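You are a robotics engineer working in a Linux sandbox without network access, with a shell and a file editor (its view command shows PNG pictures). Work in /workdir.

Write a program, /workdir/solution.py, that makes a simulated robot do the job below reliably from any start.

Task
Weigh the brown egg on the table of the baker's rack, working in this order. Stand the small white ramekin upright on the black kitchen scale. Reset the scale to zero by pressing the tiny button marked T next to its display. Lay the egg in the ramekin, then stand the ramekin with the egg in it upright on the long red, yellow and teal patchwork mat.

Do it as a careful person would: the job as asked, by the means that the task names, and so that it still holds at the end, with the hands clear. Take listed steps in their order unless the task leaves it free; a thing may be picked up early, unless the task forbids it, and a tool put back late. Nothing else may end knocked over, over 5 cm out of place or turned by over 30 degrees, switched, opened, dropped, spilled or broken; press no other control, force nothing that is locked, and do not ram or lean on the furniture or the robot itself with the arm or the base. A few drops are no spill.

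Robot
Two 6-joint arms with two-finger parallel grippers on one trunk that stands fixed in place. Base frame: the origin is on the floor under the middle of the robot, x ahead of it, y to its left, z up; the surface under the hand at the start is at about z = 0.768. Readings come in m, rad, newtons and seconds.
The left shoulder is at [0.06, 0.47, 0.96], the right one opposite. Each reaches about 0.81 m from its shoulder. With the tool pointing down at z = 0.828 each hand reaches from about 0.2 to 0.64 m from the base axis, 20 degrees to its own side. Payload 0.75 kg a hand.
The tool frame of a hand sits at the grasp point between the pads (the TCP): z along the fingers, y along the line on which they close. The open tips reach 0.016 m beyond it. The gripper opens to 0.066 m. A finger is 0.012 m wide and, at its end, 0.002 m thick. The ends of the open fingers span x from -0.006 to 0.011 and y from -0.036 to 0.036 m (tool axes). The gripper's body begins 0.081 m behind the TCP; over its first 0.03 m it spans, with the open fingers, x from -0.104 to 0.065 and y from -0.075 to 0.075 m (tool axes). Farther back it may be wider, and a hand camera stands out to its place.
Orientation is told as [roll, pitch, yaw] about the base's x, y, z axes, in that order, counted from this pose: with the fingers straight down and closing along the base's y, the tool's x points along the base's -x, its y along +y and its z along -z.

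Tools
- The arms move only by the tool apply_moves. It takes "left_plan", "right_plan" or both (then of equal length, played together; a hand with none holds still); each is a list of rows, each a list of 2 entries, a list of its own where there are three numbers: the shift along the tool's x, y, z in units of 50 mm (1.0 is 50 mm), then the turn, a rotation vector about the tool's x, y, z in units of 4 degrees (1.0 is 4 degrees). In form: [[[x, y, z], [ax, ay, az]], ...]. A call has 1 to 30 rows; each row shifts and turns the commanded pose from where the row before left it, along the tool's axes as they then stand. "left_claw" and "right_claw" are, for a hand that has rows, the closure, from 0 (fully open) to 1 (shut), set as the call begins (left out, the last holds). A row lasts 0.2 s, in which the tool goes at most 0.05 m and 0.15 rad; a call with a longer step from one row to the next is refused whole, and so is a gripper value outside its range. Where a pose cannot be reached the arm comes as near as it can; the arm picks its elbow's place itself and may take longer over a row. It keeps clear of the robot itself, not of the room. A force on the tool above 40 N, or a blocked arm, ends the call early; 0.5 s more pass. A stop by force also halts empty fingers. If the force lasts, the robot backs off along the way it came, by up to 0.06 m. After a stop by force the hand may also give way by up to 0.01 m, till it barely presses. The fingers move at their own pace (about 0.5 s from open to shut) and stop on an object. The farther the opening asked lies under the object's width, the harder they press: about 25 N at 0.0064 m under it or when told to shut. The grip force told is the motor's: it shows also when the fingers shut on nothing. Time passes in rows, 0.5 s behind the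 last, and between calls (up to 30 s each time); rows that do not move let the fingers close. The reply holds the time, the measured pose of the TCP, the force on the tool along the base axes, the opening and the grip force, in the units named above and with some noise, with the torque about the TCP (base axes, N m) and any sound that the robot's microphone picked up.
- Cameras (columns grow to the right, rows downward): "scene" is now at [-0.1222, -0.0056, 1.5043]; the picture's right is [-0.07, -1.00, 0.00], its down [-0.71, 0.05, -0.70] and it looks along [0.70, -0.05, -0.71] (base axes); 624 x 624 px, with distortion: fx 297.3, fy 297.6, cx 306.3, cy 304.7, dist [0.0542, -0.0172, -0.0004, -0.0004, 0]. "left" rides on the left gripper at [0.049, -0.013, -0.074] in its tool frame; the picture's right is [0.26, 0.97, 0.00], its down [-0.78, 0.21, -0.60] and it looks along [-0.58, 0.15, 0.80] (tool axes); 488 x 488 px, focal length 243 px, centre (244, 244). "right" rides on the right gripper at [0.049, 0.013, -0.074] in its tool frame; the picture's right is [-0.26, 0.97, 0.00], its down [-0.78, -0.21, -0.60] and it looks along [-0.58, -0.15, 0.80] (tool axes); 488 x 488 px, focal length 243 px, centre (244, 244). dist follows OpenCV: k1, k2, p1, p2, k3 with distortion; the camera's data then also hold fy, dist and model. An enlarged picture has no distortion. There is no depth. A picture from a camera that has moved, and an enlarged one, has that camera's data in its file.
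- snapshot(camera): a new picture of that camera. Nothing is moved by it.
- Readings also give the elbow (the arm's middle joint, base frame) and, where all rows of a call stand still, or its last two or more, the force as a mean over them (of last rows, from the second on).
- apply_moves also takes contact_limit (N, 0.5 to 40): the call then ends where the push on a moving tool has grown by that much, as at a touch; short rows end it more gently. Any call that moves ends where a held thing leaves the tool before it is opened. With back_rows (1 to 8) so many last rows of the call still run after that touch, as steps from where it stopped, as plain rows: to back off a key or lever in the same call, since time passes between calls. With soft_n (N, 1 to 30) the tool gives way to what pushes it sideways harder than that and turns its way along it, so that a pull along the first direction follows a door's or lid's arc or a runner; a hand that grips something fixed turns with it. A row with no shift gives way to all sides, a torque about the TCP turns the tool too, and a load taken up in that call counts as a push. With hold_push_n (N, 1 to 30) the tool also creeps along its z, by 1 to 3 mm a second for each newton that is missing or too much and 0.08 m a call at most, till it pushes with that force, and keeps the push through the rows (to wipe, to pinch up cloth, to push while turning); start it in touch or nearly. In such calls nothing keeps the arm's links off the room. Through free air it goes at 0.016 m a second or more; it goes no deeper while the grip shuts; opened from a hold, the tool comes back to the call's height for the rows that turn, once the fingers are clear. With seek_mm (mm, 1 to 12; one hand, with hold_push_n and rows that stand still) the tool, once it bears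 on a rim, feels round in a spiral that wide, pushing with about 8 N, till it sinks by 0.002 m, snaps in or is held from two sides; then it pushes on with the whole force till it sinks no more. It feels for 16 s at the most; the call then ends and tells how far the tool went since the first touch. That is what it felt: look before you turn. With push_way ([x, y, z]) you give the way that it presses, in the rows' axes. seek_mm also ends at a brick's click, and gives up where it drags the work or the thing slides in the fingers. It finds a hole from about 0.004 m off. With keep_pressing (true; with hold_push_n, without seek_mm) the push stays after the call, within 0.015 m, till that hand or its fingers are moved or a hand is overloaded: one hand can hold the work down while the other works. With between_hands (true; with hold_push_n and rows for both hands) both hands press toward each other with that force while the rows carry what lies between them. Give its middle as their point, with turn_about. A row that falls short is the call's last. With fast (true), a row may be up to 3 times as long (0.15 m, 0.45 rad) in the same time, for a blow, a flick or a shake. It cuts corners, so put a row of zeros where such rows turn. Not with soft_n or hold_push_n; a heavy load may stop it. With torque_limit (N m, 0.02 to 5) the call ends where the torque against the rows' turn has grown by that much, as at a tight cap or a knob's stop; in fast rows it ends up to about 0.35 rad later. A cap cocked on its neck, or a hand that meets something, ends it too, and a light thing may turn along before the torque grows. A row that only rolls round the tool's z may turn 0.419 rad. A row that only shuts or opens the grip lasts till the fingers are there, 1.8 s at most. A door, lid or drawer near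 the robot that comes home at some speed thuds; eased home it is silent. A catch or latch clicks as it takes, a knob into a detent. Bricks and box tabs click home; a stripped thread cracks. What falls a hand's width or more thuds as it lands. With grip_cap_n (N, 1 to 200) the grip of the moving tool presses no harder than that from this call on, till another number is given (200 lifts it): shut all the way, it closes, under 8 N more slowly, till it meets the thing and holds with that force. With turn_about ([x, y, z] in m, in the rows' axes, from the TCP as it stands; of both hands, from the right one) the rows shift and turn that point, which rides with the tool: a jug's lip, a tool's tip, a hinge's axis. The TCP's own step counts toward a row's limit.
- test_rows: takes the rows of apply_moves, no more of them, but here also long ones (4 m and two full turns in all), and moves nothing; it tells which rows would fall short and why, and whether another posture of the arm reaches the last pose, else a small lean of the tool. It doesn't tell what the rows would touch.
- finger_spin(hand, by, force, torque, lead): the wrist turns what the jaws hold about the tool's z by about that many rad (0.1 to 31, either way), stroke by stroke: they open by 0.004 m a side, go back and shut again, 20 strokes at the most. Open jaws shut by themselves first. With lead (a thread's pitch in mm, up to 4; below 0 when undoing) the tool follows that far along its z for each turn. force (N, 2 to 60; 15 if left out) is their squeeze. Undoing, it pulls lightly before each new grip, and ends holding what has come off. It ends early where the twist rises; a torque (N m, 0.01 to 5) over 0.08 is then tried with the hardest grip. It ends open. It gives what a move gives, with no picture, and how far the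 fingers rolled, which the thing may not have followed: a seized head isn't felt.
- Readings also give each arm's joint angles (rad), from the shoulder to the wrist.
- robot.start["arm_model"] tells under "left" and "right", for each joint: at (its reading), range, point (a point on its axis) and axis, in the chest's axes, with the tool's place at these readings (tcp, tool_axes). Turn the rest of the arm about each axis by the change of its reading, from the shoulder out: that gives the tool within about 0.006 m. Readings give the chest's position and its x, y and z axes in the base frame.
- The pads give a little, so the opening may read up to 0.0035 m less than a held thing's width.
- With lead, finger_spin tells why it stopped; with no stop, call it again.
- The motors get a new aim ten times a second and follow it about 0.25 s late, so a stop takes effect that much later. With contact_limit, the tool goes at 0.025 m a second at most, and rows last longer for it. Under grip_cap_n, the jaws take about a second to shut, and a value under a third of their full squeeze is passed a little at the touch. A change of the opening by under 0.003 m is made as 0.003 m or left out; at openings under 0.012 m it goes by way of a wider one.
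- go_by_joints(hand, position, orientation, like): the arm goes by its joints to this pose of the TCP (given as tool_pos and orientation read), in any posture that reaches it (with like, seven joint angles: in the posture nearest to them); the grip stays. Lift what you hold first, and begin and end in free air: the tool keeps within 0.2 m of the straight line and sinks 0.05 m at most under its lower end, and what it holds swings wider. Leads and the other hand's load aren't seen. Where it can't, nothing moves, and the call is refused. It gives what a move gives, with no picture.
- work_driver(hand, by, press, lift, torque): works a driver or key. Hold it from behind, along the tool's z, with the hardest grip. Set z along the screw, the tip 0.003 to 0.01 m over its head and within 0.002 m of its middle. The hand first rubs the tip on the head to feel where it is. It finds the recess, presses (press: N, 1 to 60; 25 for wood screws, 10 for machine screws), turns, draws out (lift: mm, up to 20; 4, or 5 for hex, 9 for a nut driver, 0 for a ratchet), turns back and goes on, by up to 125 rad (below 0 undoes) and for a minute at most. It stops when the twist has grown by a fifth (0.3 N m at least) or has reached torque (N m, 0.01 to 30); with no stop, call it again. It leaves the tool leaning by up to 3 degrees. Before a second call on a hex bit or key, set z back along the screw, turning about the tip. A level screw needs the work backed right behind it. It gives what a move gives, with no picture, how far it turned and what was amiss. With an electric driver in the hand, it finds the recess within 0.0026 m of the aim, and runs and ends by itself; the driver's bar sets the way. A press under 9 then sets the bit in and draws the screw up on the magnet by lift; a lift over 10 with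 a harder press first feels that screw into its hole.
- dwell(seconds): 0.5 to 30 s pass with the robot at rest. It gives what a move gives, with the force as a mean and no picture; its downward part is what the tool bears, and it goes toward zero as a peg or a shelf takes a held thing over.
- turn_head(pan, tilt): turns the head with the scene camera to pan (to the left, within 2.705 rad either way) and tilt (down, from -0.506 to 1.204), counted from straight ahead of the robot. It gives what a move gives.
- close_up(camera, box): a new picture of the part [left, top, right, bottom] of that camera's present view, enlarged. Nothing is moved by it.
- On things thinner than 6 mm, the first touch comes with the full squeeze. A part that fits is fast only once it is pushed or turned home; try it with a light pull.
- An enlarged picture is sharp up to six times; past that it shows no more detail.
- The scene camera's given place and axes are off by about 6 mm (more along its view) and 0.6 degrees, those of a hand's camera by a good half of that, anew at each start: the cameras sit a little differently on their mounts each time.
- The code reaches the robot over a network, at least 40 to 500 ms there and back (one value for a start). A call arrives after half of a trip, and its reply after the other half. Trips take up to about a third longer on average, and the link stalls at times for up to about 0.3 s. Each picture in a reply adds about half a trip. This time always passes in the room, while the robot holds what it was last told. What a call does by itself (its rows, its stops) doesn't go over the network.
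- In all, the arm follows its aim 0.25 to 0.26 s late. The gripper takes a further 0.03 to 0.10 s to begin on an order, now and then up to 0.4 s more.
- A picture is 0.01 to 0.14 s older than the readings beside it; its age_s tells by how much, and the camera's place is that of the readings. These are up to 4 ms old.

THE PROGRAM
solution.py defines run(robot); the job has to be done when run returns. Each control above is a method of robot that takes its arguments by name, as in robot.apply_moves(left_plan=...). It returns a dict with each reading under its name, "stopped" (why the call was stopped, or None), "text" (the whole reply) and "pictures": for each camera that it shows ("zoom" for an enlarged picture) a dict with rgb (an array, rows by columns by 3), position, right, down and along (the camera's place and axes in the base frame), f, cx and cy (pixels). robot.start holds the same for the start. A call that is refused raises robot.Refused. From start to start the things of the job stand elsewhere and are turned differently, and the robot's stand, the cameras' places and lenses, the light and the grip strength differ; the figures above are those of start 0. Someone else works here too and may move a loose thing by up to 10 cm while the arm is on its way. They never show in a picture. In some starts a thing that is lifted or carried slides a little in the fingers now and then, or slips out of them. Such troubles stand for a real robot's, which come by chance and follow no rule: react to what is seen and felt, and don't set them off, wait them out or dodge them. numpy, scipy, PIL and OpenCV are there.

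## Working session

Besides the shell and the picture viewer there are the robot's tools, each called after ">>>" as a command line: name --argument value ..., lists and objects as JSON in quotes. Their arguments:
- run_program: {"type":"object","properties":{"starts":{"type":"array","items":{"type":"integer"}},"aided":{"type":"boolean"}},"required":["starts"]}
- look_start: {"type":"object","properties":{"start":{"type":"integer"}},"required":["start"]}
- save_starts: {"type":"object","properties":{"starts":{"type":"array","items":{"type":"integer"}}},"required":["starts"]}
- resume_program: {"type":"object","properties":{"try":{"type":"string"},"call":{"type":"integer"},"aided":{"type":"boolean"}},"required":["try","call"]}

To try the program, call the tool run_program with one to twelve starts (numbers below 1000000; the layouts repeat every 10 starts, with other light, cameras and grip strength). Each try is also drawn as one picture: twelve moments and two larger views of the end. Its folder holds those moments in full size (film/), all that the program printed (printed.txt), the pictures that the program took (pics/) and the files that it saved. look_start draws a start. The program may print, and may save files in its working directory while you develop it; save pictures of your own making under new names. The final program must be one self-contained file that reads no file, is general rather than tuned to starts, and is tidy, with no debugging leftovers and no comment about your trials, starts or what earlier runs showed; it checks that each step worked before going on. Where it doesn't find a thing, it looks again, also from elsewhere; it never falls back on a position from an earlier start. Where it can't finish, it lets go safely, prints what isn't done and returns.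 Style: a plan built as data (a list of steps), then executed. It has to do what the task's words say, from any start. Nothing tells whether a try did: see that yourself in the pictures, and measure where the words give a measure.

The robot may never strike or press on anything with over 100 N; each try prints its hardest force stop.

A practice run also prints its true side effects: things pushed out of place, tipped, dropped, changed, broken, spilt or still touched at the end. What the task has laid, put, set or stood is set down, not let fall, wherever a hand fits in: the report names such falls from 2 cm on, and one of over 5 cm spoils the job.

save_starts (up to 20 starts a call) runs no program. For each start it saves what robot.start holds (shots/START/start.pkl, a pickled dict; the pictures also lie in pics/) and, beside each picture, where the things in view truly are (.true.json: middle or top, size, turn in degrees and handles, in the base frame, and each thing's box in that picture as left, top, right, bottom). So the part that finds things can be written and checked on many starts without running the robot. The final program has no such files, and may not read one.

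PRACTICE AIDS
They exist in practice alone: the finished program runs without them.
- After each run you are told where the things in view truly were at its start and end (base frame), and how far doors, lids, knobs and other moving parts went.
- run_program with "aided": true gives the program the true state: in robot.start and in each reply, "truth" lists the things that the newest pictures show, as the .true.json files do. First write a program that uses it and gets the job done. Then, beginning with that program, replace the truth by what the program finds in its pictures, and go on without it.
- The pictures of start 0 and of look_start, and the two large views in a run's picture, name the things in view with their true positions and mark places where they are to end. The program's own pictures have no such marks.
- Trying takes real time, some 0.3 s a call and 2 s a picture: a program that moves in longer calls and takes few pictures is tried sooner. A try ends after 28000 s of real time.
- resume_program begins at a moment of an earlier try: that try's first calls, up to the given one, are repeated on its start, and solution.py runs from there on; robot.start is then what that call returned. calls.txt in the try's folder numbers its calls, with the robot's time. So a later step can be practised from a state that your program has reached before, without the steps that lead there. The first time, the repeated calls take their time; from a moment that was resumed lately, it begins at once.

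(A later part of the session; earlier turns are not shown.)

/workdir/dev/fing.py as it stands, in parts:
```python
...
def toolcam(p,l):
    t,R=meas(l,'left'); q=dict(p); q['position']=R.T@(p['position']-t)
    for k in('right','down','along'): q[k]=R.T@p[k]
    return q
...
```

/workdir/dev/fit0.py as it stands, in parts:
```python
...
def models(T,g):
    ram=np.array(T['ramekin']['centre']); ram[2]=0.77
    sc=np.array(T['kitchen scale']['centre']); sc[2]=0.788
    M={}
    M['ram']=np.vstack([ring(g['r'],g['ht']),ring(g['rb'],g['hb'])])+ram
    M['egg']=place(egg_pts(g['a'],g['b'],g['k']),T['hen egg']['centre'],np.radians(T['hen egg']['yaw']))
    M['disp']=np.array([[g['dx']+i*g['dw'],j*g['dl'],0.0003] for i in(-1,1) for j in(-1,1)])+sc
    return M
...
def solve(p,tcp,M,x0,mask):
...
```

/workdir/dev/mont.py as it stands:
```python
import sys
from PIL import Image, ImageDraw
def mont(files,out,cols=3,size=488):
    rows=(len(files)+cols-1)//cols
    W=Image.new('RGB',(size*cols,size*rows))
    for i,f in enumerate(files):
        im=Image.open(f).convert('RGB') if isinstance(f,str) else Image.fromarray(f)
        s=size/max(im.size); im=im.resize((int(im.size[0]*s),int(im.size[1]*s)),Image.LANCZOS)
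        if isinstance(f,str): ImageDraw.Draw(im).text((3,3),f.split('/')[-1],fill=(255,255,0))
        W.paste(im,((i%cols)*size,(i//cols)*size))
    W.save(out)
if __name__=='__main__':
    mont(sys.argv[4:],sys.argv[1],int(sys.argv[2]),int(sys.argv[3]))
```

View /workdir/m0.png

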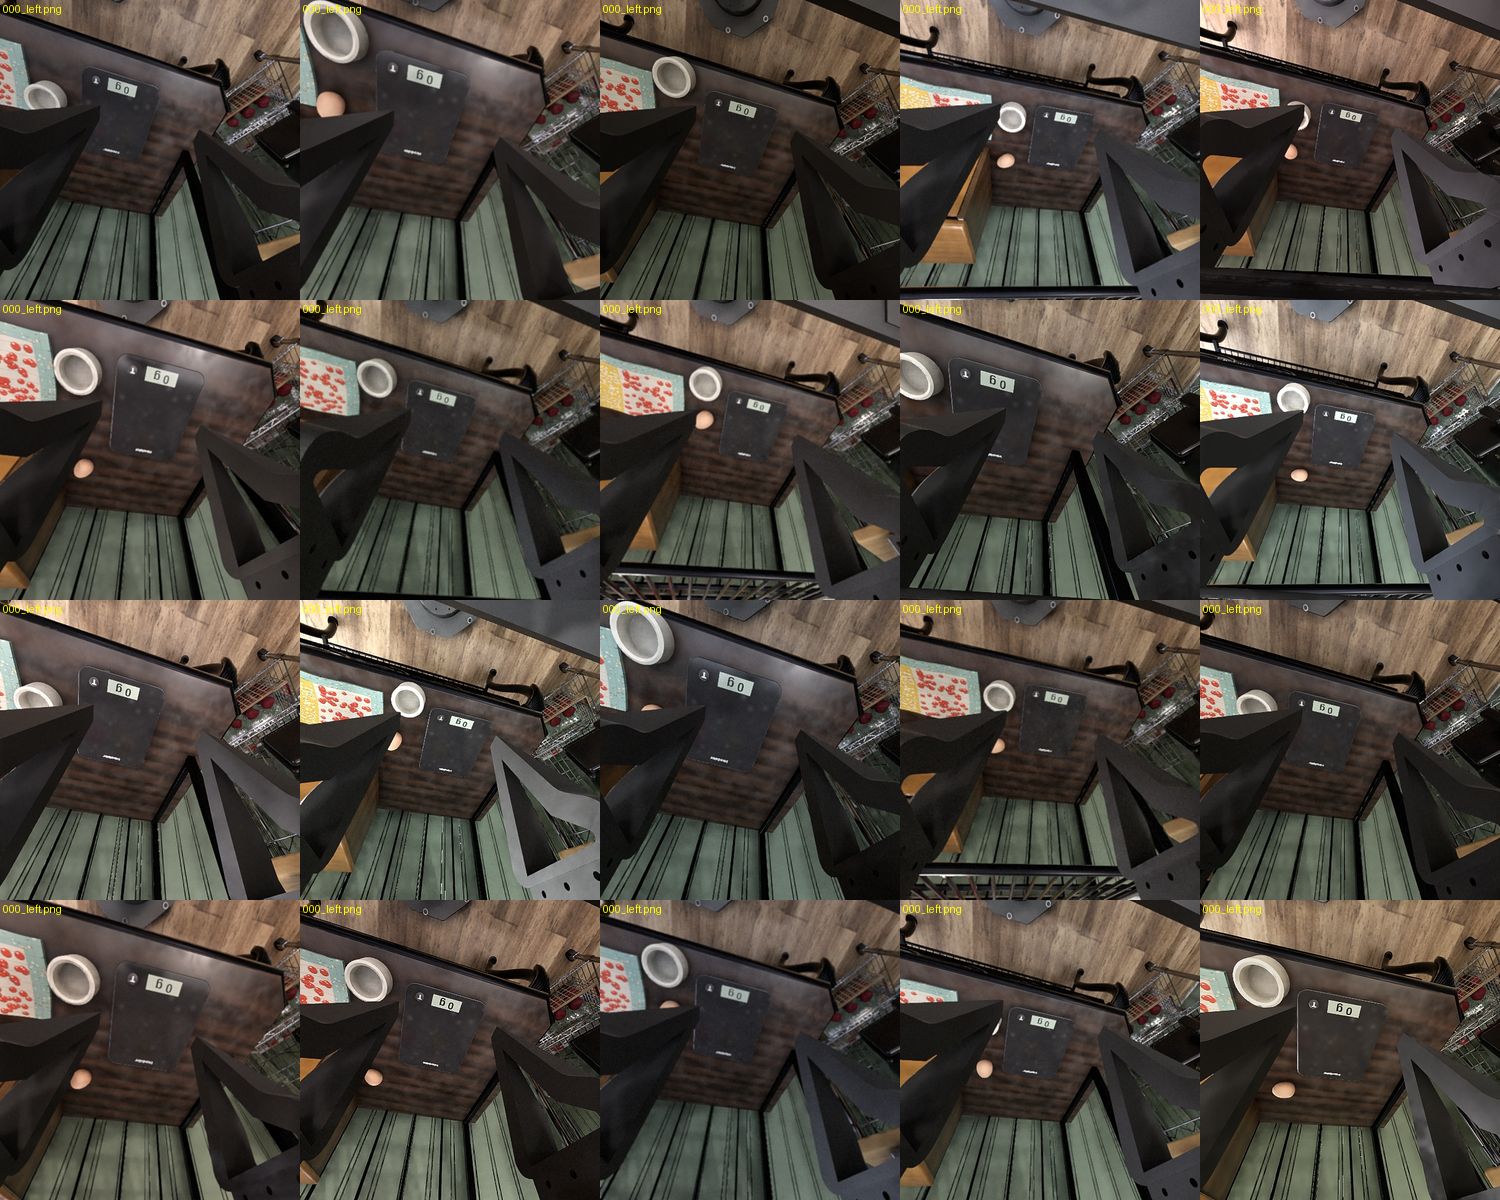

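```bash
cd /workdir; mkdir -p src; cat > src/1_head.py <<'E'
"""Weigh an egg: ramekin on the scale, tare, egg in the ramekin, ramekin on the mat.

The head camera surveys the table and checks each step. The left hand does the work and
steers by its own camera. Lengths are in metres and angles in radians, in the base frame.
"""
from itertools import product
from typing import Callable, NamedTuple

import cv2
import numpy as np
from scipy.ndimage import map_coordinates
from scipy.spatial.transform import Rotation

X, Y, Z = np.eye(3)
DEG = np.pi / 180

# The table, and the sizes of the things on it.
TABLE_Z = 0.77
RAMEKIN_R, RAMEKIN_INNER_R, RAMEKIN_H, RAMEKIN_FLOOR = 0.036, 0.028, 0.035, 0.008
EGG_A, EGG_B, EGG_TAPER = 0.028, 0.0212, 0.10
MAT_HALF, MAT_H = np.array([0.238, 0.069]), 0.005
BREAD_BOX_SIZE = np.array([0.31, 0.43, 0.23])
SHELF_Z = 1.10

# The scale, counted from the middle of its display, with x toward the pan.
SCALE_H, SCALE_HALF, SCALE_MIDDLE = 0.018, np.array([0.11, 0.085]), 0.0865 * X
DISPLAY_HALF = np.array([0.0122, 0.030])
PAN, PAN_HALF = 0.1045 * X, 0.07
BUTTON = np.array([0.0, -0.055, 0.003])

# The gripper, in the tool's axes.
OPEN = 0.066
TIP = np.array([0.002, 0.0, 0.016])


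class Trouble(Exception):
    """An attempt went wrong; the step may be tried again after a new look."""


# ---------------------------------------------------------------------------- geometry

def turn(vector):
    return cv2.Rodrigues(np.asarray(vector, float))[0]


def turn_vector(matrix):
    return Rotation.from_matrix(matrix).as_rotvec()


def length(vector):
    return np.linalg.norm(vector, axis=-1)


def unit(vector):
    return vector / np.maximum(length(vector), 1e-9)[..., None]


def flat(vector):
    return vector * [1, 1, 0]


def heading(vector):
    return np.arctan2(vector[1], vector[0])


def wrap(angle, period=2 * np.pi):
    return (angle + period / 2) % period - period / 2


def grid(*axes):
    return np.stack(np.meshgrid(*axes, indexing="ij"), -1).reshape(-1, len(axes))


def circle(radius, z=0.0, count=72):
    angles = np.linspace(0, 2 * np.pi, count, endpoint=False)
    return np.c_[radius * np.cos(angles), radius * np.sin(angles), np.full(count, z)]


def rectangle(half):
    return np.array([[1, 1, 0], [-1, 1, 0], [-1, -1, 0], [1, -1, 0]]) * np.r_[half, 0]


def box_distance(points, low, high):
    """Signed distance of points from a box whose sides follow the axes."""
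    excess = np.maximum(low - points, points - high)
    return length(np.maximum(excess, 0)) + np.minimum(excess.max(-1), 0)


def pointing(azimuth, tilt):
    """Tool axes for fingers that lean from straight down toward an azimuth."""
    return turn(azimuth * Z) @ turn(-tilt * Y) @ np.diag([-1.0, 1.0, -1.0])


class Pose(NamedTuple):
    p: np.ndarray
    R: np.ndarray = np.eye(3)

    def __call__(self, points):
        return points @ self.R.T + self.p

    def __matmul__(self, other):
        return Pose(self(other.p), self.R @ other.R)

    def local(self, points):
        return (points - self.p) @ self.R

    def inverse(self):
        return Pose(-self.p @ self.R, self.R.T)

    def shifted(self, shift):
        return Pose(self.p + shift, self.R)

    def nudged(self, change):
        return Pose(self.p + change[:3], turn(change[3:]) @ self.R)

    def toward(self, other, share):
        return self.nudged(share * np.r_[other.p - self.p, turn_vector(other.R @ self.R.T)])

    @property
    def yaw(self):
        return heading(self.R[:, 0])


def between(start, goal, shift, angle):
    """Evenly spaced poses after start, up to and with goal."""
    turned = length(turn_vector(start.R.T @ goal.R))
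    count = int(np.ceil(max(length(goal.p - start.p) / shift, turned / angle, 1)))
    return [start.toward(goal, (i + 1) / count) for i in range(count)]


def robust_fit(misses, start, information, outlier):
    """Gauss-Newton fit that discounts misses beyond outlier and leans toward zero.

    Returns the values and their information matrix.
    """
    values = np.array(start, float)
    for _ in range(3):
        miss = misses(values)
        slopes = np.stack([(misses(values + 1e-5 * step) - miss) / 1e-5
                           for step in np.eye(len(values))], 1)
        weighted = slopes.T / (1 + (miss / outlier) ** 2)
        known = weighted @ slopes + information
        values -= np.linalg.solve(known, weighted @ miss + information @ values)
    return values, known


E
cat > src/2_vision.py <<'E'
# ---------------------------------------------------------------------------- seeing

class View:
    """A picture, the pose of its camera, and the part of it that the fingers leave free."""

    def __init__(self, picture, camera=None):
        self.camera = camera or self.told_pose(picture)
        self.f, self.centre = picture["f"], np.array([picture["cx"], picture["cy"]])
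        self.rgb = cv2.GaussianBlur(np.asarray(picture["rgb"], np.float32), (0, 0), 0.8)
        self.free = np.zeros(self.rgb.shape[:2], np.uint8)
        self.free[3:-3, 3:-3] = 1

    @staticmethod
    def told_pose(picture):
        axes = np.array([picture["right"], picture["down"], picture["along"]], float).T
        return Pose(np.array(picture["position"], float), Rotation.from_matrix(axes).as_matrix())

    def pixels(self, points, camera=None):
        local = (camera or self.camera).local(points)
        return self.centre + self.f * local[..., :2] / np.maximum(local[..., 2:], 0.005)

    def depth(self, points):
        return self.camera.local(points)[..., 2]

    def hits(self, pixels, origin, normal):
        """Where the rays through the pixels meet a plane."""
        rays = np.c_[(pixels - self.centre) / self.f, np.ones(len(pixels))] @ self.camera.R.T
        return self.camera.p + rays * ((origin - self.camera.p) @ normal / (rays @ normal))[:, None]

    def colours(self, pixels):
        where = [pixels[..., 1] - 0.5, pixels[..., 0] - 0.5]
        return np.stack([map_coordinates(self.rgb[..., c], where, order=1, mode="nearest")
                         for c in range(3)], -1)

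    def shows(self, pixels):
        return map_coordinates(self.free, [pixels[..., 1] - 0.5, pixels[..., 0] - 0.5], order=0) > 0

    def cover(self, points):
        hull = cv2.convexHull(self.pixels(points).astype(np.int32))
        cv2.fillConvexPoly(self.free, hull, 0)
        cv2.polylines(self.free, [hull], True, 0, 9)


def tones(rgb):
    """Brightness, and redness and blueness as logarithms of their ratio to green."""
    red, green, blue = np.moveaxis(np.log(rgb + 4), -1, 0)
    return rgb.mean(-1), red - green, blue - green


def tinted(darkest, redness, blueness):
    """A test for the colours within these bounds."""
    def test(rgb):
        bright, red, blue = tones(rgb)
        return ((bright > darkest) & (red > redness[0]) & (red < redness[1])
                & (blue > blueness[0]) & (blue < blueness[1]))
    return test


EGG_BROWN = tinted(40, (0.08, 0.50), (-0.45, -0.05))
CHINA_WHITE = tinted(55, (-0.04, 0.16), (-0.22, 0.06))
DISPLAY_GREEN = tinted(70, (-0.13, 0.05), (-0.16, 0.05))
ANY_LIGHT = tinted(70, (-2, 2), (-2, 2))
MAT_YELLOW = tinted(90, (0.0, 0.24), (-1.5, -0.36))
MAT_RED = tinted(70, (0.42, 2.0), (-0.35, 0.1))
PINE = tinted(35, (0.26, 0.60), (-1.2, -0.45))


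def contrast(inner, outer):
    """How clearly a colour stands out from a darker or differently tinted one, from 0 to 1."""
    (bright, red, blue), (bright_out, red_out, blue_out) = tones(inner), tones(outer)
    lighter = np.maximum(np.log((bright + 4) / (bright_out + 4)), 0)
    return np.minimum(length(np.stack([lighter / 0.5, (red - red_out) / 0.14,
                                       (blue - blue_out) / 0.14], -1)), 1)


def find_edges(view, pixels, normals, reach, accepts):
    """Look along each normal for the strongest step from a light, accepted colour to another.

    Returns the places, and for each whether there is such a step.
    """
    offsets = np.arange(-reach - 2.5, reach + 2.6, 0.5)
    line = pixels[:, None] + normals[:, None] * offsets[:, None]
    rgb = view.colours(line)
    step = rgb[:, 3:-7] - rgb[:, 7:-3]
    strength = length(np.stack([np.maximum(step.mean(-1), 0), 1.5 * (step[..., 0] - step[..., 1]),
                                1.5 * (step[..., 2] - step[..., 1])], -1))
    peaks = np.zeros(strength.shape, bool)
    peaks[:, 1:-1] = (strength[:, 1:-1] >= strength[:, :-2]) & (strength[:, 1:-1] > strength[:, 2:])
    usable = peaks & accepts(rgb[:, :-10]) & view.shows(line[:, 5:-5])
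    usable &= strength > 4 + 0.03 * rgb[:, :-10].mean(-1)
    nearness = 1 - 0.5 * (offsets[5:-5] / reach) ** 2
    best = np.clip((usable * np.sqrt(strength) * nearness).argmax(1), 1, strength.shape[1] - 2)
    rows = np.arange(len(pixels))
    before, peak, after = (strength[rows, best + i] for i in (-1, 0, 1))
    fine = np.clip(0.25 * (before - after) / np.minimum(before - 2 * peak + after, -1e-6), -0.25, 0.25)
    return pixels + normals * (offsets[best + 5] + fine)[:, None], usable[rows, best]


class Edges(NamedTuple):
    """Points of a model's outline, and the edges of a picture that were matched to them."""
    points: np.ndarray
    pixels: np.ndarray
    normals: np.ndarray

    def misses(self, view, pose, camera=None):
        return np.sum((view.pixels(pose(self.points), camera) - self.pixels) * self.normals, 1)


class Sighting(NamedTuple):
    pose: Pose
    visible: float
    support: float


class Thing:
    """A thing with a convex outline and a colour; pose is None until it has been seen."""
    name = ""
    hull = holes = colour = middle = None
    rests_at = TABLE_Z
    yaws = (0.0,)
    band = 0.004
    blur = 1.2

    def __init__(self):
        self.pose = None

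    def outline(self, view, pose):
        """Points along the outline in the thing's own axes, and their normals in the picture."""
        points, normals = [], []
        for cloud, sign, count in [(self.hull, 1, 64)] + [(hole, -1, 32) for hole in self.holes or ()]:
            pixels = view.pixels(pose(cloud))
            order = cv2.convexHull(pixels.astype(np.float32), returnPoints=False)[:, 0]
            sides = pixels[np.roll(order, -1)] - pixels[order]
            run = np.r_[0, np.cumsum(length(sides))]
            at = (np.arange(count) + 0.5) / count * run[-1]
            i = np.clip(np.searchsorted(run, at) - 1, 0, len(order) - 1)
            share = ((at - run[i]) / np.maximum(length(sides[i]), 1e-9))[:, None]
            points.append(cloud[order[i]] * (1 - share) + cloud[np.roll(order, -1)[i]] * share)
            normals.append(sign * unit(sides[i][:, ::-1] * [1, -1]))
        return np.vstack(points), np.vstack(normals)

    @staticmethod
    def unhidden(view, points, others):
        sight = points[:, None] + unit(view.camera.p - points)[:, None] * np.arange(0.002, 0.09, 0.003)[:, None]
        clear = view.shows(view.pixels(points)) & (view.depth(points) > 0.02)
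        for other in others:
            clear &= other.distance(sight).min(1) > 0.0005
        return clear

    def edges(self, view, pose, reach, others=()):
        """The matched edges, the share of the outline that is in view, and how many points that is."""
        points, normals = self.outline(view, pose)
        clear = self.unhidden(view, pose(points), others)
        pixels, found = find_edges(view, view.pixels(pose(points)), normals, reach, type(self).colour)
        keep = clear & found
        return Edges(points[keep], pixels[keep], normals[keep]), clear.mean(), clear.sum()

    def refine(self, view, pose, spread, others=()):
        """Fit the outline to the picture, within about spread (three shifts, three turns)."""
        first = max(1.5 * self.band * view.f / view.depth(pose.p), 4)
        change = np.zeros(6)
        for reach in np.geomspace(first, 2.5, 5):
            edges, _, _ = self.edges(view, pose.nudged(change), reach, others)
            if len(edges.points) < 10:
                return Sighting(pose, 0, 0)
            change, _ = robust_fit(lambda values: edges.misses(view, pose.nudged(values)), change,
                                   np.diag(1 / np.square(spread)), max(reach / 3, self.blur))
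        return self.judge(view, pose.nudged(change), others)

    def judge(self, view, pose, others=()):
        edges, visible, count = self.edges(view, pose, 2 * self.blur + 1, others)
        agreement = np.exp(-0.5 * (edges.misses(view, pose) / self.blur) ** 2).sum()
        return Sighting(pose, visible, agreement / max(count, 1))

    def likeness(self, view, model, places):
        """For each place, how well the picture there matches the outline that the model pose has."""
        points, normals = self.outline(view, model)
        anchor = model(self.middle)
        shape = (view.pixels(model(points)) - view.pixels(anchor))[:64:2] * view.depth(anchor)
        across = normals[:64:2] * self.band * view.f
        anchors = places + (anchor - model.p)
        centres, depths = view.pixels(anchors)[:, None], view.depth(anchors)[:, None, None]
        inner, outer = centres + (shape - across) / depths, centres + (shape + across) / depths
        shown = view.shows(inner) & view.shows(outer)
        inside = view.colours(inner)
        fits = shown * type(self).colour(inside) * contrast(inside, view.colours(outer))
        return fits.sum(1) / np.maximum(shown.sum(1) + 3, 16)

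    def spot(self, view, models, places, spread, others=()):
        """The best sighting of the thing at any of the places, turned like one of the models."""
        places = places[view.depth(places) > 0.04]
        if not len(places) or view.depth(models[0].p) < 0.04:
            return None
        scores = np.array([self.likeness(view, model, places) for model in models])
        sightings = []
        while len(sightings) < 4 and scores.max() > 0.4:
            m, i = np.unravel_index(scores.argmax(), scores.shape)
            scores[:, length(places - places[i]) < 0.02] = 0
            sighting = self.best_turn(view, Pose(places[i], models[m].R), spread, others)
            sightings.append(sighting)
            if self.credible(view, sighting, others) and sighting.support > 0.75:
                break
        sightings = [s for s in sightings if self.credible(view, s, others)]
        return max(sightings, key=lambda s: s.support * min(s.visible, 0.8), default=None)

    def best_turn(self, view, pose, spread, others):
        return self.refine(view, pose, spread, others)

    def credible(self, view, sighting, others):
        return sighting.visible > 0.3 and sighting.support > 0.55

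    def search(self, view, area, others=()):
        """Look for the thing anywhere in an area (a grid of x and y), resting at its height."""
        places = np.c_[area, np.full(len(area), self.rests_at)]
        near = view.pixels(places + self.middle)
        colour = cv2.dilate(type(self).colour(view.rgb).astype(np.uint8), np.ones((15, 15)))
        places = places[map_coordinates(colour * view.free, near[:, ::-1].T, order=0) > 0]
        middle = np.r_[area.mean(0), self.rests_at]
        return self.spot(view, [Pose(middle, turn(yaw * Z)) for yaw in self.yaws], places,
                         [0.02, 0.02, 0.01, 0.001, 0.001, 1.0], others)

    def track(self, view, reach, spread, others=()):
        """Look for the thing within reach of where it is thought to be."""
        across = np.arange(-reach, reach + 1e-6, 0.003)
        along = unit(self.pose.p - view.camera.p)
        side = unit(np.cross(along, view.camera.R[:, 1]))
        steps = grid(across, across, [-reach / 2, 0, reach / 2])
        places = self.pose.p + steps @ [side, np.cross(along, side), along]
        return self.spot(view, [self.pose], places, spread, others)

    def coloured_share(self, view, pose, points, others):
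        points = pose(points)
        clear = self.unhidden(view, points, others)
        return type(self).colour(view.colours(view.pixels(points)))[clear].sum() / max(clear.sum(), 1)


class Ramekin(Thing):
    """Its origin is the middle of its base."""
    name = "ramekin"
    hull = np.vstack([circle(RAMEKIN_R, 0.0), circle(RAMEKIN_R, RAMEKIN_H - 0.001)])
    holes = [circle(RAMEKIN_INNER_R, RAMEKIN_H)]
    colour = CHINA_WHITE
    middle = RAMEKIN_H / 2 * Z

    def distance(self, points):
        local = self.pose.local(points)
        section = np.stack([length(local[..., :2]), local[..., 2]], -1)
        return np.minimum(box_distance(section, [RAMEKIN_INNER_R, 0], [RAMEKIN_R, RAMEKIN_H]),
                          box_distance(section, [-1, 0], [RAMEKIN_R, RAMEKIN_FLOOR]))

    def credible(self, view, sighting, others):
        rim = circle((RAMEKIN_R + RAMEKIN_INNER_R) / 2, RAMEKIN_H)
        return (sighting.visible > 0.25 and sighting.support > 0.45
                and self.coloured_share(view, sighting.pose, rim, others) > 0.8)


class Egg(Thing):
    """Its origin is its middle, and its x points to the pointed end."""
    name = "egg"
    hull = np.vstack([circle(EGG_B * np.sqrt(1 - t * t) * (1 - EGG_TAPER * t), EGG_A * t, 32)[:, [2, 0, 1]]
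                      for t in np.cos(np.linspace(0, np.pi, 29))])
    colour = EGG_BROWN
    middle = np.zeros(3)
    rests_at = TABLE_Z + EGG_B
    yaws = np.arange(0, 180, 45) * DEG

    def distance(self, points):
        local = self.pose.local(points)
        axis = np.clip(local[..., :1], EGG_B - EGG_A, EGG_A - EGG_B) * X
        return length(local - axis) - EGG_B

    def best_turn(self, view, pose, spread, others):
        """Where the heading is open, try both ends and a crosswise lie."""
        yaws = (0, np.pi, np.pi / 2, -np.pi / 2) if spread[5] > 0.5 else (0,)
        tries = [self.refine(view, Pose(pose.p, turn(yaw * Z) @ pose.R), spread, others) for yaw in yaws]
        return max(tries, key=lambda sighting: sighting.support)

    def credible(self, view, sighting, others):
        crown = sighting.pose.local(sighting.pose.p + 0.6 * self.hull[::7] + 0.006 * Z)
        return (super().credible(view, sighting, others)
                and self.coloured_share(view, sighting.pose, crown, others) > 0.8)


class Scale(Thing):
    """It is known by its display, whose middle is its origin."""
    name = "scale"
    hull = rectangle(DISPLAY_HALF)
    colour = DISPLAY_GREEN
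    middle = np.zeros(3)
    rests_at = TABLE_Z + SCALE_H
    yaws = np.arange(-90, 90, 15) * DEG
    band = 0.003

    def distance(self, points):
        return box_distance(self.pose.local(points) - SCALE_MIDDLE,
                            np.r_[-SCALE_HALF, -SCALE_H], np.r_[SCALE_HALF, 0])

    def button_mark(self, view, pose):
        """How much lighter the letter on the button is than the glass round it."""
        spot = np.c_[grid(*[np.linspace(-0.005, 0.005, 11)] * 2), np.zeros(121)]
        letter, glass = (view.colours(view.pixels(pose(BUTTON + points))).mean(-1)
                         for points in (spot, circle(0.014)))
        return np.percentile(letter, 92) / (np.percentile(glass, 80) + 4)

    def best_turn(self, view, pose, spread, others):
        """Where the heading is open, the button tells which way round the scale stands."""
        sighting = self.refine(view, pose, spread, others)
        if spread[5] < 0.5:
            return sighting
        ways = [sighting.pose, sighting.pose.nudged(np.pi * np.r_[0, 0, 0, Z])]
        pose = max(ways, key=lambda way: self.button_mark(view, way))
        return Sighting(pose, sighting.visible, sighting.support * (self.button_mark(view, pose) > 1.4))

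    def glyphs(self, view):
        """The characters on the display from left to right, as masks; None if it is hidden."""
        rows, columns = np.arange(0.0105, -0.0105, -0.0003), np.arange(0.028, -0.028, -0.0003)
        pixels = view.pixels(self.pose(np.c_[grid(rows, columns), np.zeros(len(rows) * len(columns))]))
        face = view.colours(pixels).mean(-1).reshape(len(rows), -1)
        paper, ink = np.percentile(face, [70, 2])
        dark = face < (paper + ink) / 2
        if not view.shows(pixels).all() or ink > 0.7 * paper or dark.mean() > 0.4:
            return None
        count, labels, stats, _ = cv2.connectedComponentsWithStats(dark.astype(np.uint8))
        marks = sorted((stats[i].tolist(), i) for i in range(1, count) if stats[i, cv2.CC_STAT_AREA] > 40)
        return [labels[top:top + height, left:left + width] == i for (left, top, width, height, _), i in marks]

    def reads_zero(self, view):
        """Whether the display shows a lone 0 before the unit; None if it can't be read."""
        glyphs = self.glyphs(view)
        if glyphs is None or len(glyphs) < 2:
            return None
        height, width = glyphs[0].shape
        if len(glyphs) > 2 or not 1.15 * width < height:
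            return False
        waist = glyphs[0][height * 3 // 10:height * 7 // 10]
        return bool(not waist[:, width // 2].any() and waist[:, :width // 2].any(1).all()
                    and waist[:, width // 2:].any(1).all())


class Mat(Thing):
    """Its origin is the middle of its top, and its x points from the red patch to the yellow one."""
    name = "mat"
    hull = rectangle(MAT_HALF)
    colour = ANY_LIGHT
    rests_at = TABLE_Z + MAT_H
    band = 0.016
    blur = 2.5

    def find(self, view, others=()):
        patches = []
        for colour in (MAT_YELLOW, MAT_RED):
            share = cv2.blur(colour(view.rgb).astype(np.float32), (9, 9))
            blobs = [view.hits(blob, self.rests_at * Z, Z) for blob in blobs_of(share > 0.5, 150)]
            patches.append([blob.mean(0) for blob in blobs if 0.02 < blob.std(0).max() < 0.05])
        sightings = []
        for yellow, red in product(*patches):
            if 0.08 < length(yellow - red) < 0.15:
                guess = Pose(0.78 * yellow + 0.22 * red, turn(heading(yellow - red) * Z))
                sightings.append(self.refine(view, guess, [0.03, 0.03, 1e-4, 1e-4, 1e-4, 0.2], others))
        return max((s for s in sightings if s.support > 0.45), key=lambda s: s.support, default=None)

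    def margin(self, points):
        """How far a ramekin standing at the points is from overhanging the mat."""
        return -box_distance(self.pose.local(points)[..., :2], -MAT_HALF, MAT_HALF) - RAMEKIN_R


class Rack:
    """The bread box, the shelf above it and the posts, counted from the box's near left corner."""
    name = "bread box"
    parts = [([0, -BREAD_BOX_SIZE[1], 0], [BREAD_BOX_SIZE[0], 0, BREAD_BOX_SIZE[2]]),
             ([-0.015, -0.47, SHELF_Z - TABLE_Z], [0.40, 0.45, 1.0]),
             ([-0.03, 0.41, 0], [0.40, 0.45, 1.0]),
             ([0.33, -0.47, 0], [0.40, 0.45, 1.0])]
    table = ([-0.22, -0.50], [0.33, 0.41])

    def __init__(self):
        self.pose = None

    def find(self, view):
        """The lower edge of the box's door gives its front, and the pine's left end its side."""
        pine = cv2.morphologyEx(PINE(view.rgb).astype(np.uint8), cv2.MORPH_OPEN, np.ones((3, 3)))
        blobs = blobs_of(cv2.morphologyEx(pine, cv2.MORPH_CLOSE, np.ones((7, 7))), 3000)
        if not blobs:
            return None
        blob = max(blobs, key=len)
        columns = np.unique(blob[:, 0])
        columns = columns[len(columns) // 8:len(columns) * 6 // 10]
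        lowest = np.array([[u, blob[blob[:, 0] == u, 1].max()] for u in columns])
        sill = view.hits(lowest, (TABLE_Z + 0.015) * Z, Z)[:, :2].astype(np.float32)
        dx, dy, x, y = cv2.fitLine(sill, cv2.DIST_L1, 0, 1e-3, 1e-3)[:, 0]
        front = Pose(np.array([x, y, TABLE_Z]), turn(wrap(np.arctan2(dy, dx) + np.pi / 2, np.pi) * Z))
        face = front.local(view.hits(blob, front.p, front.R[:, 0]))
        left, right = np.percentile(face[face[:, 2] < BREAD_BOX_SIZE[2], 1], [99.7, 0.3])
        if not 0.25 < left - right < 0.55:
            return None
        return Sighting(Pose(front(np.array([-0.008, left + 0.004, 0])), front.R), 1, 1)

    def distance(self, points):
        local = self.pose.local(points)
        return np.min([box_distance(local, np.array(low), np.array(high)) for low, high in self.parts], 0)

    def table_margin(self, points):
        return -box_distance(self.pose.local(points)[..., :2], *np.array(self.table))


def blobs_of(mask, least):
    """The pixels of each connected part of a mask that has at least so many."""
    count, labels, stats, _ = cv2.connectedComponentsWithStats(mask.astype(np.uint8))
    return [np.argwhere(labels == i)[:, ::-1] + 0.5 for i in range(1, count)
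            if stats[i, cv2.CC_STAT_AREA] >= least]


E
cat > dev/vis.py <<'E'
import pickle, json, sys, time, glob
from PIL import Image
sys.path.insert(0,'/workdir/dev')
from mont import mont
def load_src():
    return ''.join(open(f).read() for f in sorted(glob.glob('/workdir/src/*.py')))
def draw(view,items):
    im=np.clip(view.rgb,0,255).astype(np.uint8).copy()
    for th,pose,col in items:
        pts,_=th.outline(view,pose)
        for u in view.pixels(pose(pts)):
            if abs(u).max()<3000: cv2.circle(im,(int(u[0]),int(u[1])),1,col,-1)
    return im
E
cat > t.py <<'E'
exec(open('dev/vis.py').read()); exec(load_src())
np.set_printoptions(suppress=True,linewidth=200,precision=1)
ims=[]
def undist(p,box):
    l,t,r,b=box; k=624/(r-l); K=np.array([[p['f'],0,p['cx']-.5],[0,p['fy'],p['cy']-.5],[0,0,1]])
    q=dict(p); q['f']=p['f']*k; q['cx']=(p['cx']-l)*k; q['cy']=(p['cy']-t)*k
    m=cv2.initUndistortRectifyMap(K,np.array(p['dist']),None,np.array([[q['f'],0,q['cx']-.5],[0,q['f'],q['cy']-.5],[0,0,1]]),(624,624),cv2.CV_32FC1)
    q['rgb']=cv2.remap(p['rgb'],*m,cv2.INTER_CUBIC); return q
for s in range(0,40,2):
    st=pickle.load(open(f'shots/{s}/start.pkl','rb')); p=st['pictures']['scene']
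    T={t['name']:t for t in json.load(open(f'shots/{s}/pics/000_scene.true.json'))['things']}
    v0=View(p); u=v0.pixels(np.array([0.5,0.12,0.78])); v=View(undist(p,[u[0]-100,u[1]-100,u[0]+100,u[1]+100]))
    area=grid(np.arange(0.25,0.85,0.004),np.arange(-0.15,0.42,0.004)); line=f'{s} '; items=[]; t0=time.time()
    for th,tr in ((Ramekin(),np.array(T['ramekin']['centre'])-0.0175*Z),(Egg(),T['hen egg']['centre']),(Scale(),np.array(T['kitchen scale']['centre'])+[-0.0865,0,0.009])):
        g=th.search(v,area)
        if g: 
            q=v.hits(v.pixels(g.pose.p[None]),th.rests_at*Z,Z)[0]
            line+=f"| {th.name} {(q-tr)[:2]*1000} dz {(g.pose.p[2]-th.rests_at)*1000:.0f} {g.support:.2f} "+(f"{wrap(g.pose.yaw-T['hen egg']['yaw']*DEG)/DEG:.0f} " if th.name=='egg' else ''); items.append((th,g.pose,(0,255,0)))
            if th.name=='scale': th.pose=g.pose; line+=f'{g.pose.yaw/DEG:.0f} {th.reads_zero(v)}'
        else: line+=f'| {th.name} NONE '
    print(line,round(time.time()-t0,1)); ims.append(draw(v,items))
E
python3 t.py
```

```text
0 | ramekin [7.7 2.5] dz 4 0.75 | egg [9.9 3.1] dz 27 0.81 -2 | scale [6.8 5.1] dz 12 0.89 0 False 1.7
2 | ramekin [-7.   2.6] dz 9 0.90 | egg [-7.8  1.7] dz 32 0.89 1 | scale [-5.3  2.7] dz 17 0.93 -0 False 1.2
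4 | ramekin [21.9 -9.5] dz 10 0.77 | egg [ 28.3 -10. ] dz 12 0.85 6 | scale [21.1 -7. ] dz 18 0.82 0 False 1.7
6 | ramekin [ 3.2 -3.1] dz 13 0.81 | egg [ 5.7 -5. ] dz 6 0.95 9 | scale [ 5.3 -1.7] dz 17 0.95 0 False 0.8
8 | ramekin [-11.4  -2.3] dz 9 0.89 | egg [-12.2  -1.9] dz 27 0.88 1 | scale [-11.7  -2. ] dz 12 0.92 0 False 1.3
10 | ramekin [-1.8 -4.2] dz 4 0.90 | egg [-2.2 -3.9] dz 20 0.87 -1 | scale [-1.8 -4.7] dz 8 0.89 0 False 1.4
12 | ramekin [ -0.4 -11.7] dz 3 0.82 | egg [ -2.  -13.1] dz 21 0.89 2 | scale [  0.9 -13.1] dz 7 0.92 -1 False 1.6
14 | ramekin [ -9.1 -11.5] dz 9 0.84 | egg [-10.2 -12.5] dz -3 0.93 3 | scale [ -7.  -11.8] dz 23 0.91 0 False 1.5
16 | ramekin [-8.1  3.6] dz 4 0.81 | egg [-9.8  5.1] dz -11 0.95 7 | scale [-8.2  3.5] dz 8 0.96 0 False 1.4
18 | ramekin [3.2 6.6] dz 5 0.86 | egg [3.  7.1] dz 26 0.91 1 | scale [4.6 7.6] dz 7 0.88 -1 False 1.3
20 | ramekin [ 9.1 10. ] dz 4 0.84 | egg [ 9.1 12.7] dz 9 0.79 170 | scale [ 6.8 10.3] dz 6 0.96 1 False 1.6
22 | ramekin [-13.   1.] dz -0 0.87 | egg [-15.7   0.4] dz 16 0.91 2 | scale [-12.4  -0.6] dz -4 0.90 -0 False 0.8
24 | ramekin [-1.1 -8.2] dz 20 0.84 | egg [ 1.8 -9.7] dz 14 0.92 6 | scale [ 2.  -5.7] dz 23 0.87 -2 False 1.3
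26 | ramekin [-4.3  3.2] dz 7 0.87 | egg [-2.6  7.1] dz -11 0.86 -4 | scale [-4.5  4.3] dz 12 0.89 0 False 1.4
28 | ramekin [ -3.  -14.6] dz 5 0.88 | egg [ -4.9 -16.7] dz 27 0.84 -1 | scale [ -1. -15.] dz 15 0.92 -1 False 1.1
30 | ramekin [11.  -4.2] dz 8 0.85 | egg [11.9 -1.7] dz 16 0.78 168 | scale [ 7.9 -2.4] dz 14 0.89 1 False 1.4
32 | ramekin [13.9  3.2] dz 19 0.87 | egg [17.4  2.5] dz 44 0.89 -0 | scale [17.7  5.6] dz 35 0.87 -0 False 1.3
34 | ramekin [11.3  0.5] dz 7 0.84 | egg [13.4  1. ] dz 5 0.93 3 | scale [11.2  1.9] dz 12 0.88 0 False 1.2
36 | ramekin [2.3 7.1] dz 10 0.86 | egg [5.5 9.6] dz -9 0.92 7 | scale [2.4 8.1] dz 19 0.94 -0 False 1.7
38 | ramekin [-4.5  8. ] dz 15 0.80 | egg [-4.4  8.8] dz 26 0.78 3 | scale [-4.4 10.1] dz 17 0.92 -0 False 2.0
```

```bash
cd /workdir && ls -la . src dev runs && cat src/1_head.py
```

```text
.:
total 15340
drwxr-xr-x  8 agent agent    4096 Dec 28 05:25 .
drwxr-xr-x 22 root  root     4096 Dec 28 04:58 ..
-rw-r--r--  1 agent agent 9365063 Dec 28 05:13 allobs.pkl
drwxr-xr-x  2 agent agent    4096 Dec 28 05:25 dev
-rw-r--r--  1 agent agent 2996590 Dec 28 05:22 m0.png
-rw-r--r--  1 agent agent 3289162 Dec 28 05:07 m1.png
drwxr-xr-x  2 agent agent    4096 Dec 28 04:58 pics
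drwxr-xr-x  9 agent agent    4096 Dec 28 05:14 runs
drwxr-xr-x 42 agent agent    4096 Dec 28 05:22 shots
-rw-r--r--  1 agent agent    4161 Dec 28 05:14 solution.py
drwxr-xr-x  2 agent agent    4096 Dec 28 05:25 src
drwxr-xr-x  3 agent agent    4096 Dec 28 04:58 start0
-rw-r--r--  1 agent agent    1658 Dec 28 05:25 t.py
-rw-r--r--  1 agent agent     701 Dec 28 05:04 tab.py

dev:
total 40
drwxr-xr-x 2 agent agent 4096 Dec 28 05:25 .
drwxr-xr-x 8 agent agent 4096 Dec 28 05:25 ..
-rw-r--r-- 1 agent agent 1726 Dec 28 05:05 base.py
-rw-r--r-- 1 agent agent 1621 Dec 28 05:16 fing.py
-rw-r--r-- 1 agent agent 4369 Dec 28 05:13 fit0.py
-rw-r--r-- 1 agent agent 1486 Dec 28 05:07 geo.py
-rw-r--r-- 1 agent agent 1209 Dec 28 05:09 kin.py
-rw-r--r-- 1 agent agent  630 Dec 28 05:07 mont.py
-rw-r--r-- 1 agent agent  492 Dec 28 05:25 vis.py

runs:
total 36
drwxr-xr-x 9 agent agent 4096 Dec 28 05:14 .
drwxr-xr-x 8 agent agent 4096 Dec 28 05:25 ..
drwxr-xr-x 4 agent agent 4096 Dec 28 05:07 002_start0
drwxr-xr-x 4 agent agent 4096 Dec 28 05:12 003_start6
drwxr-xr-x 4 agent agent 4096 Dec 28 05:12 003_start8
drwxr-xr-x 4 agent agent 4096 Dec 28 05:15 004_start0
drwxr-xr-x 4 agent agent 4096 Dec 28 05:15 004_start13
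drwxr-xr-x 4 agent agent 4096 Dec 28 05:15 004_start27
drwxr-xr-x 4 agent agent 4096 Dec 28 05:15 004_start5

src:
total 36
drwxr-xr-x 2 agent agent  4096 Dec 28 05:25 .
drwxr-xr-x 8 agent agent  4096 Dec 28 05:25 ..
-rw-r--r-- 1 agent agent  4394 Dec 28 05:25 1_head.py
-rw-r--r-- 1 agent agent 20045 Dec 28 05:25 2_vision.py
"""Weigh an egg: ramekin on the scale, tare, egg in the ramekin, ramekin on the mat.

The head camera surveys the table and checks each step. The left hand does the work and
steers by its own camera. Lengths are in metres and angles in radians, in the base frame.
"""
from itertools import product
from typing import Callable, NamedTuple

import cv2
import numpy as np
from scipy.ndimage import map_coordinates
from scipy.spatial.transform import Rotation

X, Y, Z = np.eye(3)
DEG = np.pi / 180

# The table, and the sizes of the things on it.
TABLE_Z = 0.77
RAMEKIN_R, RAMEKIN_INNER_R, RAMEKIN_H, RAMEKIN_FLOOR = 0.036, 0.028, 0.035, 0.008
EGG_A, EGG_B, EGG_TAPER = 0.028, 0.0212, 0.10
MAT_HALF, MAT_H = np.array([0.238, 0.069]), 0.005
BREAD_BOX_SIZE = np.array([0.31, 0.43, 0.23])
SHELF_Z = 1.10

# The scale, counted from the middle of its display, with x toward the pan.
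SCALE_H, SCALE_HALF, SCALE_MIDDLE = 0.018, np.array([0.11, 0.085]), 0.0865 * X
DISPLAY_HALF = np.array([0.0122, 0.030])
PAN, PAN_HALF = 0.1045 * X, 0.07
BUTTON = np.array([0.0, -0.055, 0.003])

# The gripper, in the tool's axes.
OPEN = 0.066
TIP = np.array([0.002, 0.0, 0.016])


class Trouble(Exception):
    """An attempt went wrong; the step may be tried again after a new look."""


# ---------------------------------------------------------------------------- geometry

def turn(vector):
    return cv2.Rodrigues(np.asarray(vector, float))[0]


def turn_vector(matrix):
    return Rotation.from_matrix(matrix).as_rotvec()


def length(vector):
    return np.linalg.norm(vector, axis=-1)


def unit(vector):
    return vector / np.maximum(length(vector), 1e-9)[..., None]


def flat(vector):
    return vector * [1, 1, 0]


def heading(vector):
    return np.arctan2(vector[1], vector[0])


def wrap(angle, period=2 * np.pi):
    return (angle + period / 2) % period - period / 2


def grid(*axes):
    return np.stack(np.meshgrid(*axes, indexing="ij"), -1).reshape(-1, len(axes))


def circle(radius, z=0.0, count=72):
    angles = np.linspace(0, 2 * np.pi, count, endpoint=False)
    return np.c_[radius * np.cos(angles), radius * np.sin(angles), np.full(count, z)]


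def rectangle(half):
    return np.array([[1, 1, 0], [-1, 1, 0], [-1, -1, 0], [1, -1, 0]]) * np.r_[half, 0]


def box_distance(points, low, high):
    """Signed distance of points from a box whose sides follow the axes."""
    excess = np.maximum(low - points, points - high)
    return length(np.maximum(excess, 0)) + np.minimum(excess.max(-1), 0)


def pointing(azimuth, tilt):
    """Tool axes for fingers that lean from straight down toward an azimuth."""
    return turn(azimuth * Z) @ turn(-tilt * Y) @ np.diag([-1.0, 1.0, -1.0])


class Pose(NamedTuple):
    p: np.ndarray
    R: np.ndarray = np.eye(3)

    def __call__(self, points):
        return points @ self.R.T + self.p

    def __matmul__(self, other):
        return Pose(self(other.p), self.R @ other.R)

    def local(self, points):
        return (points - self.p) @ self.R

    def inverse(self):
        return Pose(-self.p @ self.R, self.R.T)

    def shifted(self, shift):
        return Pose(self.p + shift, self.R)

    def nudged(self, change):
        return Pose(self.p + change[:3], turn(change[3:]) @ self.R)

    def toward(self, other, share):
        return self.nudged(share * np.r_[other.p - self.p, turn_vector(other.R @ self.R.T)])

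    @property
    def yaw(self):
        return heading(self.R[:, 0])


def between(start, goal, shift, angle):
    """Evenly spaced poses after start, up to and with goal."""
    turned = length(turn_vector(start.R.T @ goal.R))
    count = int(np.ceil(max(length(goal.p - start.p) / shift, turned / angle, 1)))
    return [start.toward(goal, (i + 1) / count) for i in range(count)]


def robust_fit(misses, start, information, outlier):
    """Gauss-Newton fit that discounts misses beyond outlier and leans toward zero.

    Returns the values and their information matrix.
    """
    values = np.array(start, float)
    for _ in range(3):
        miss = misses(values)
        slopes = np.stack([(misses(values + 1e-5 * step) - miss) / 1e-5
                           for step in np.eye(len(values))], 1)
        weighted = slopes.T / (1 + (miss / outlier) ** 2)
        known = weighted @ slopes + information
        values -= np.linalg.solve(known, weighted @ miss + information @ values)
    return values, known
```

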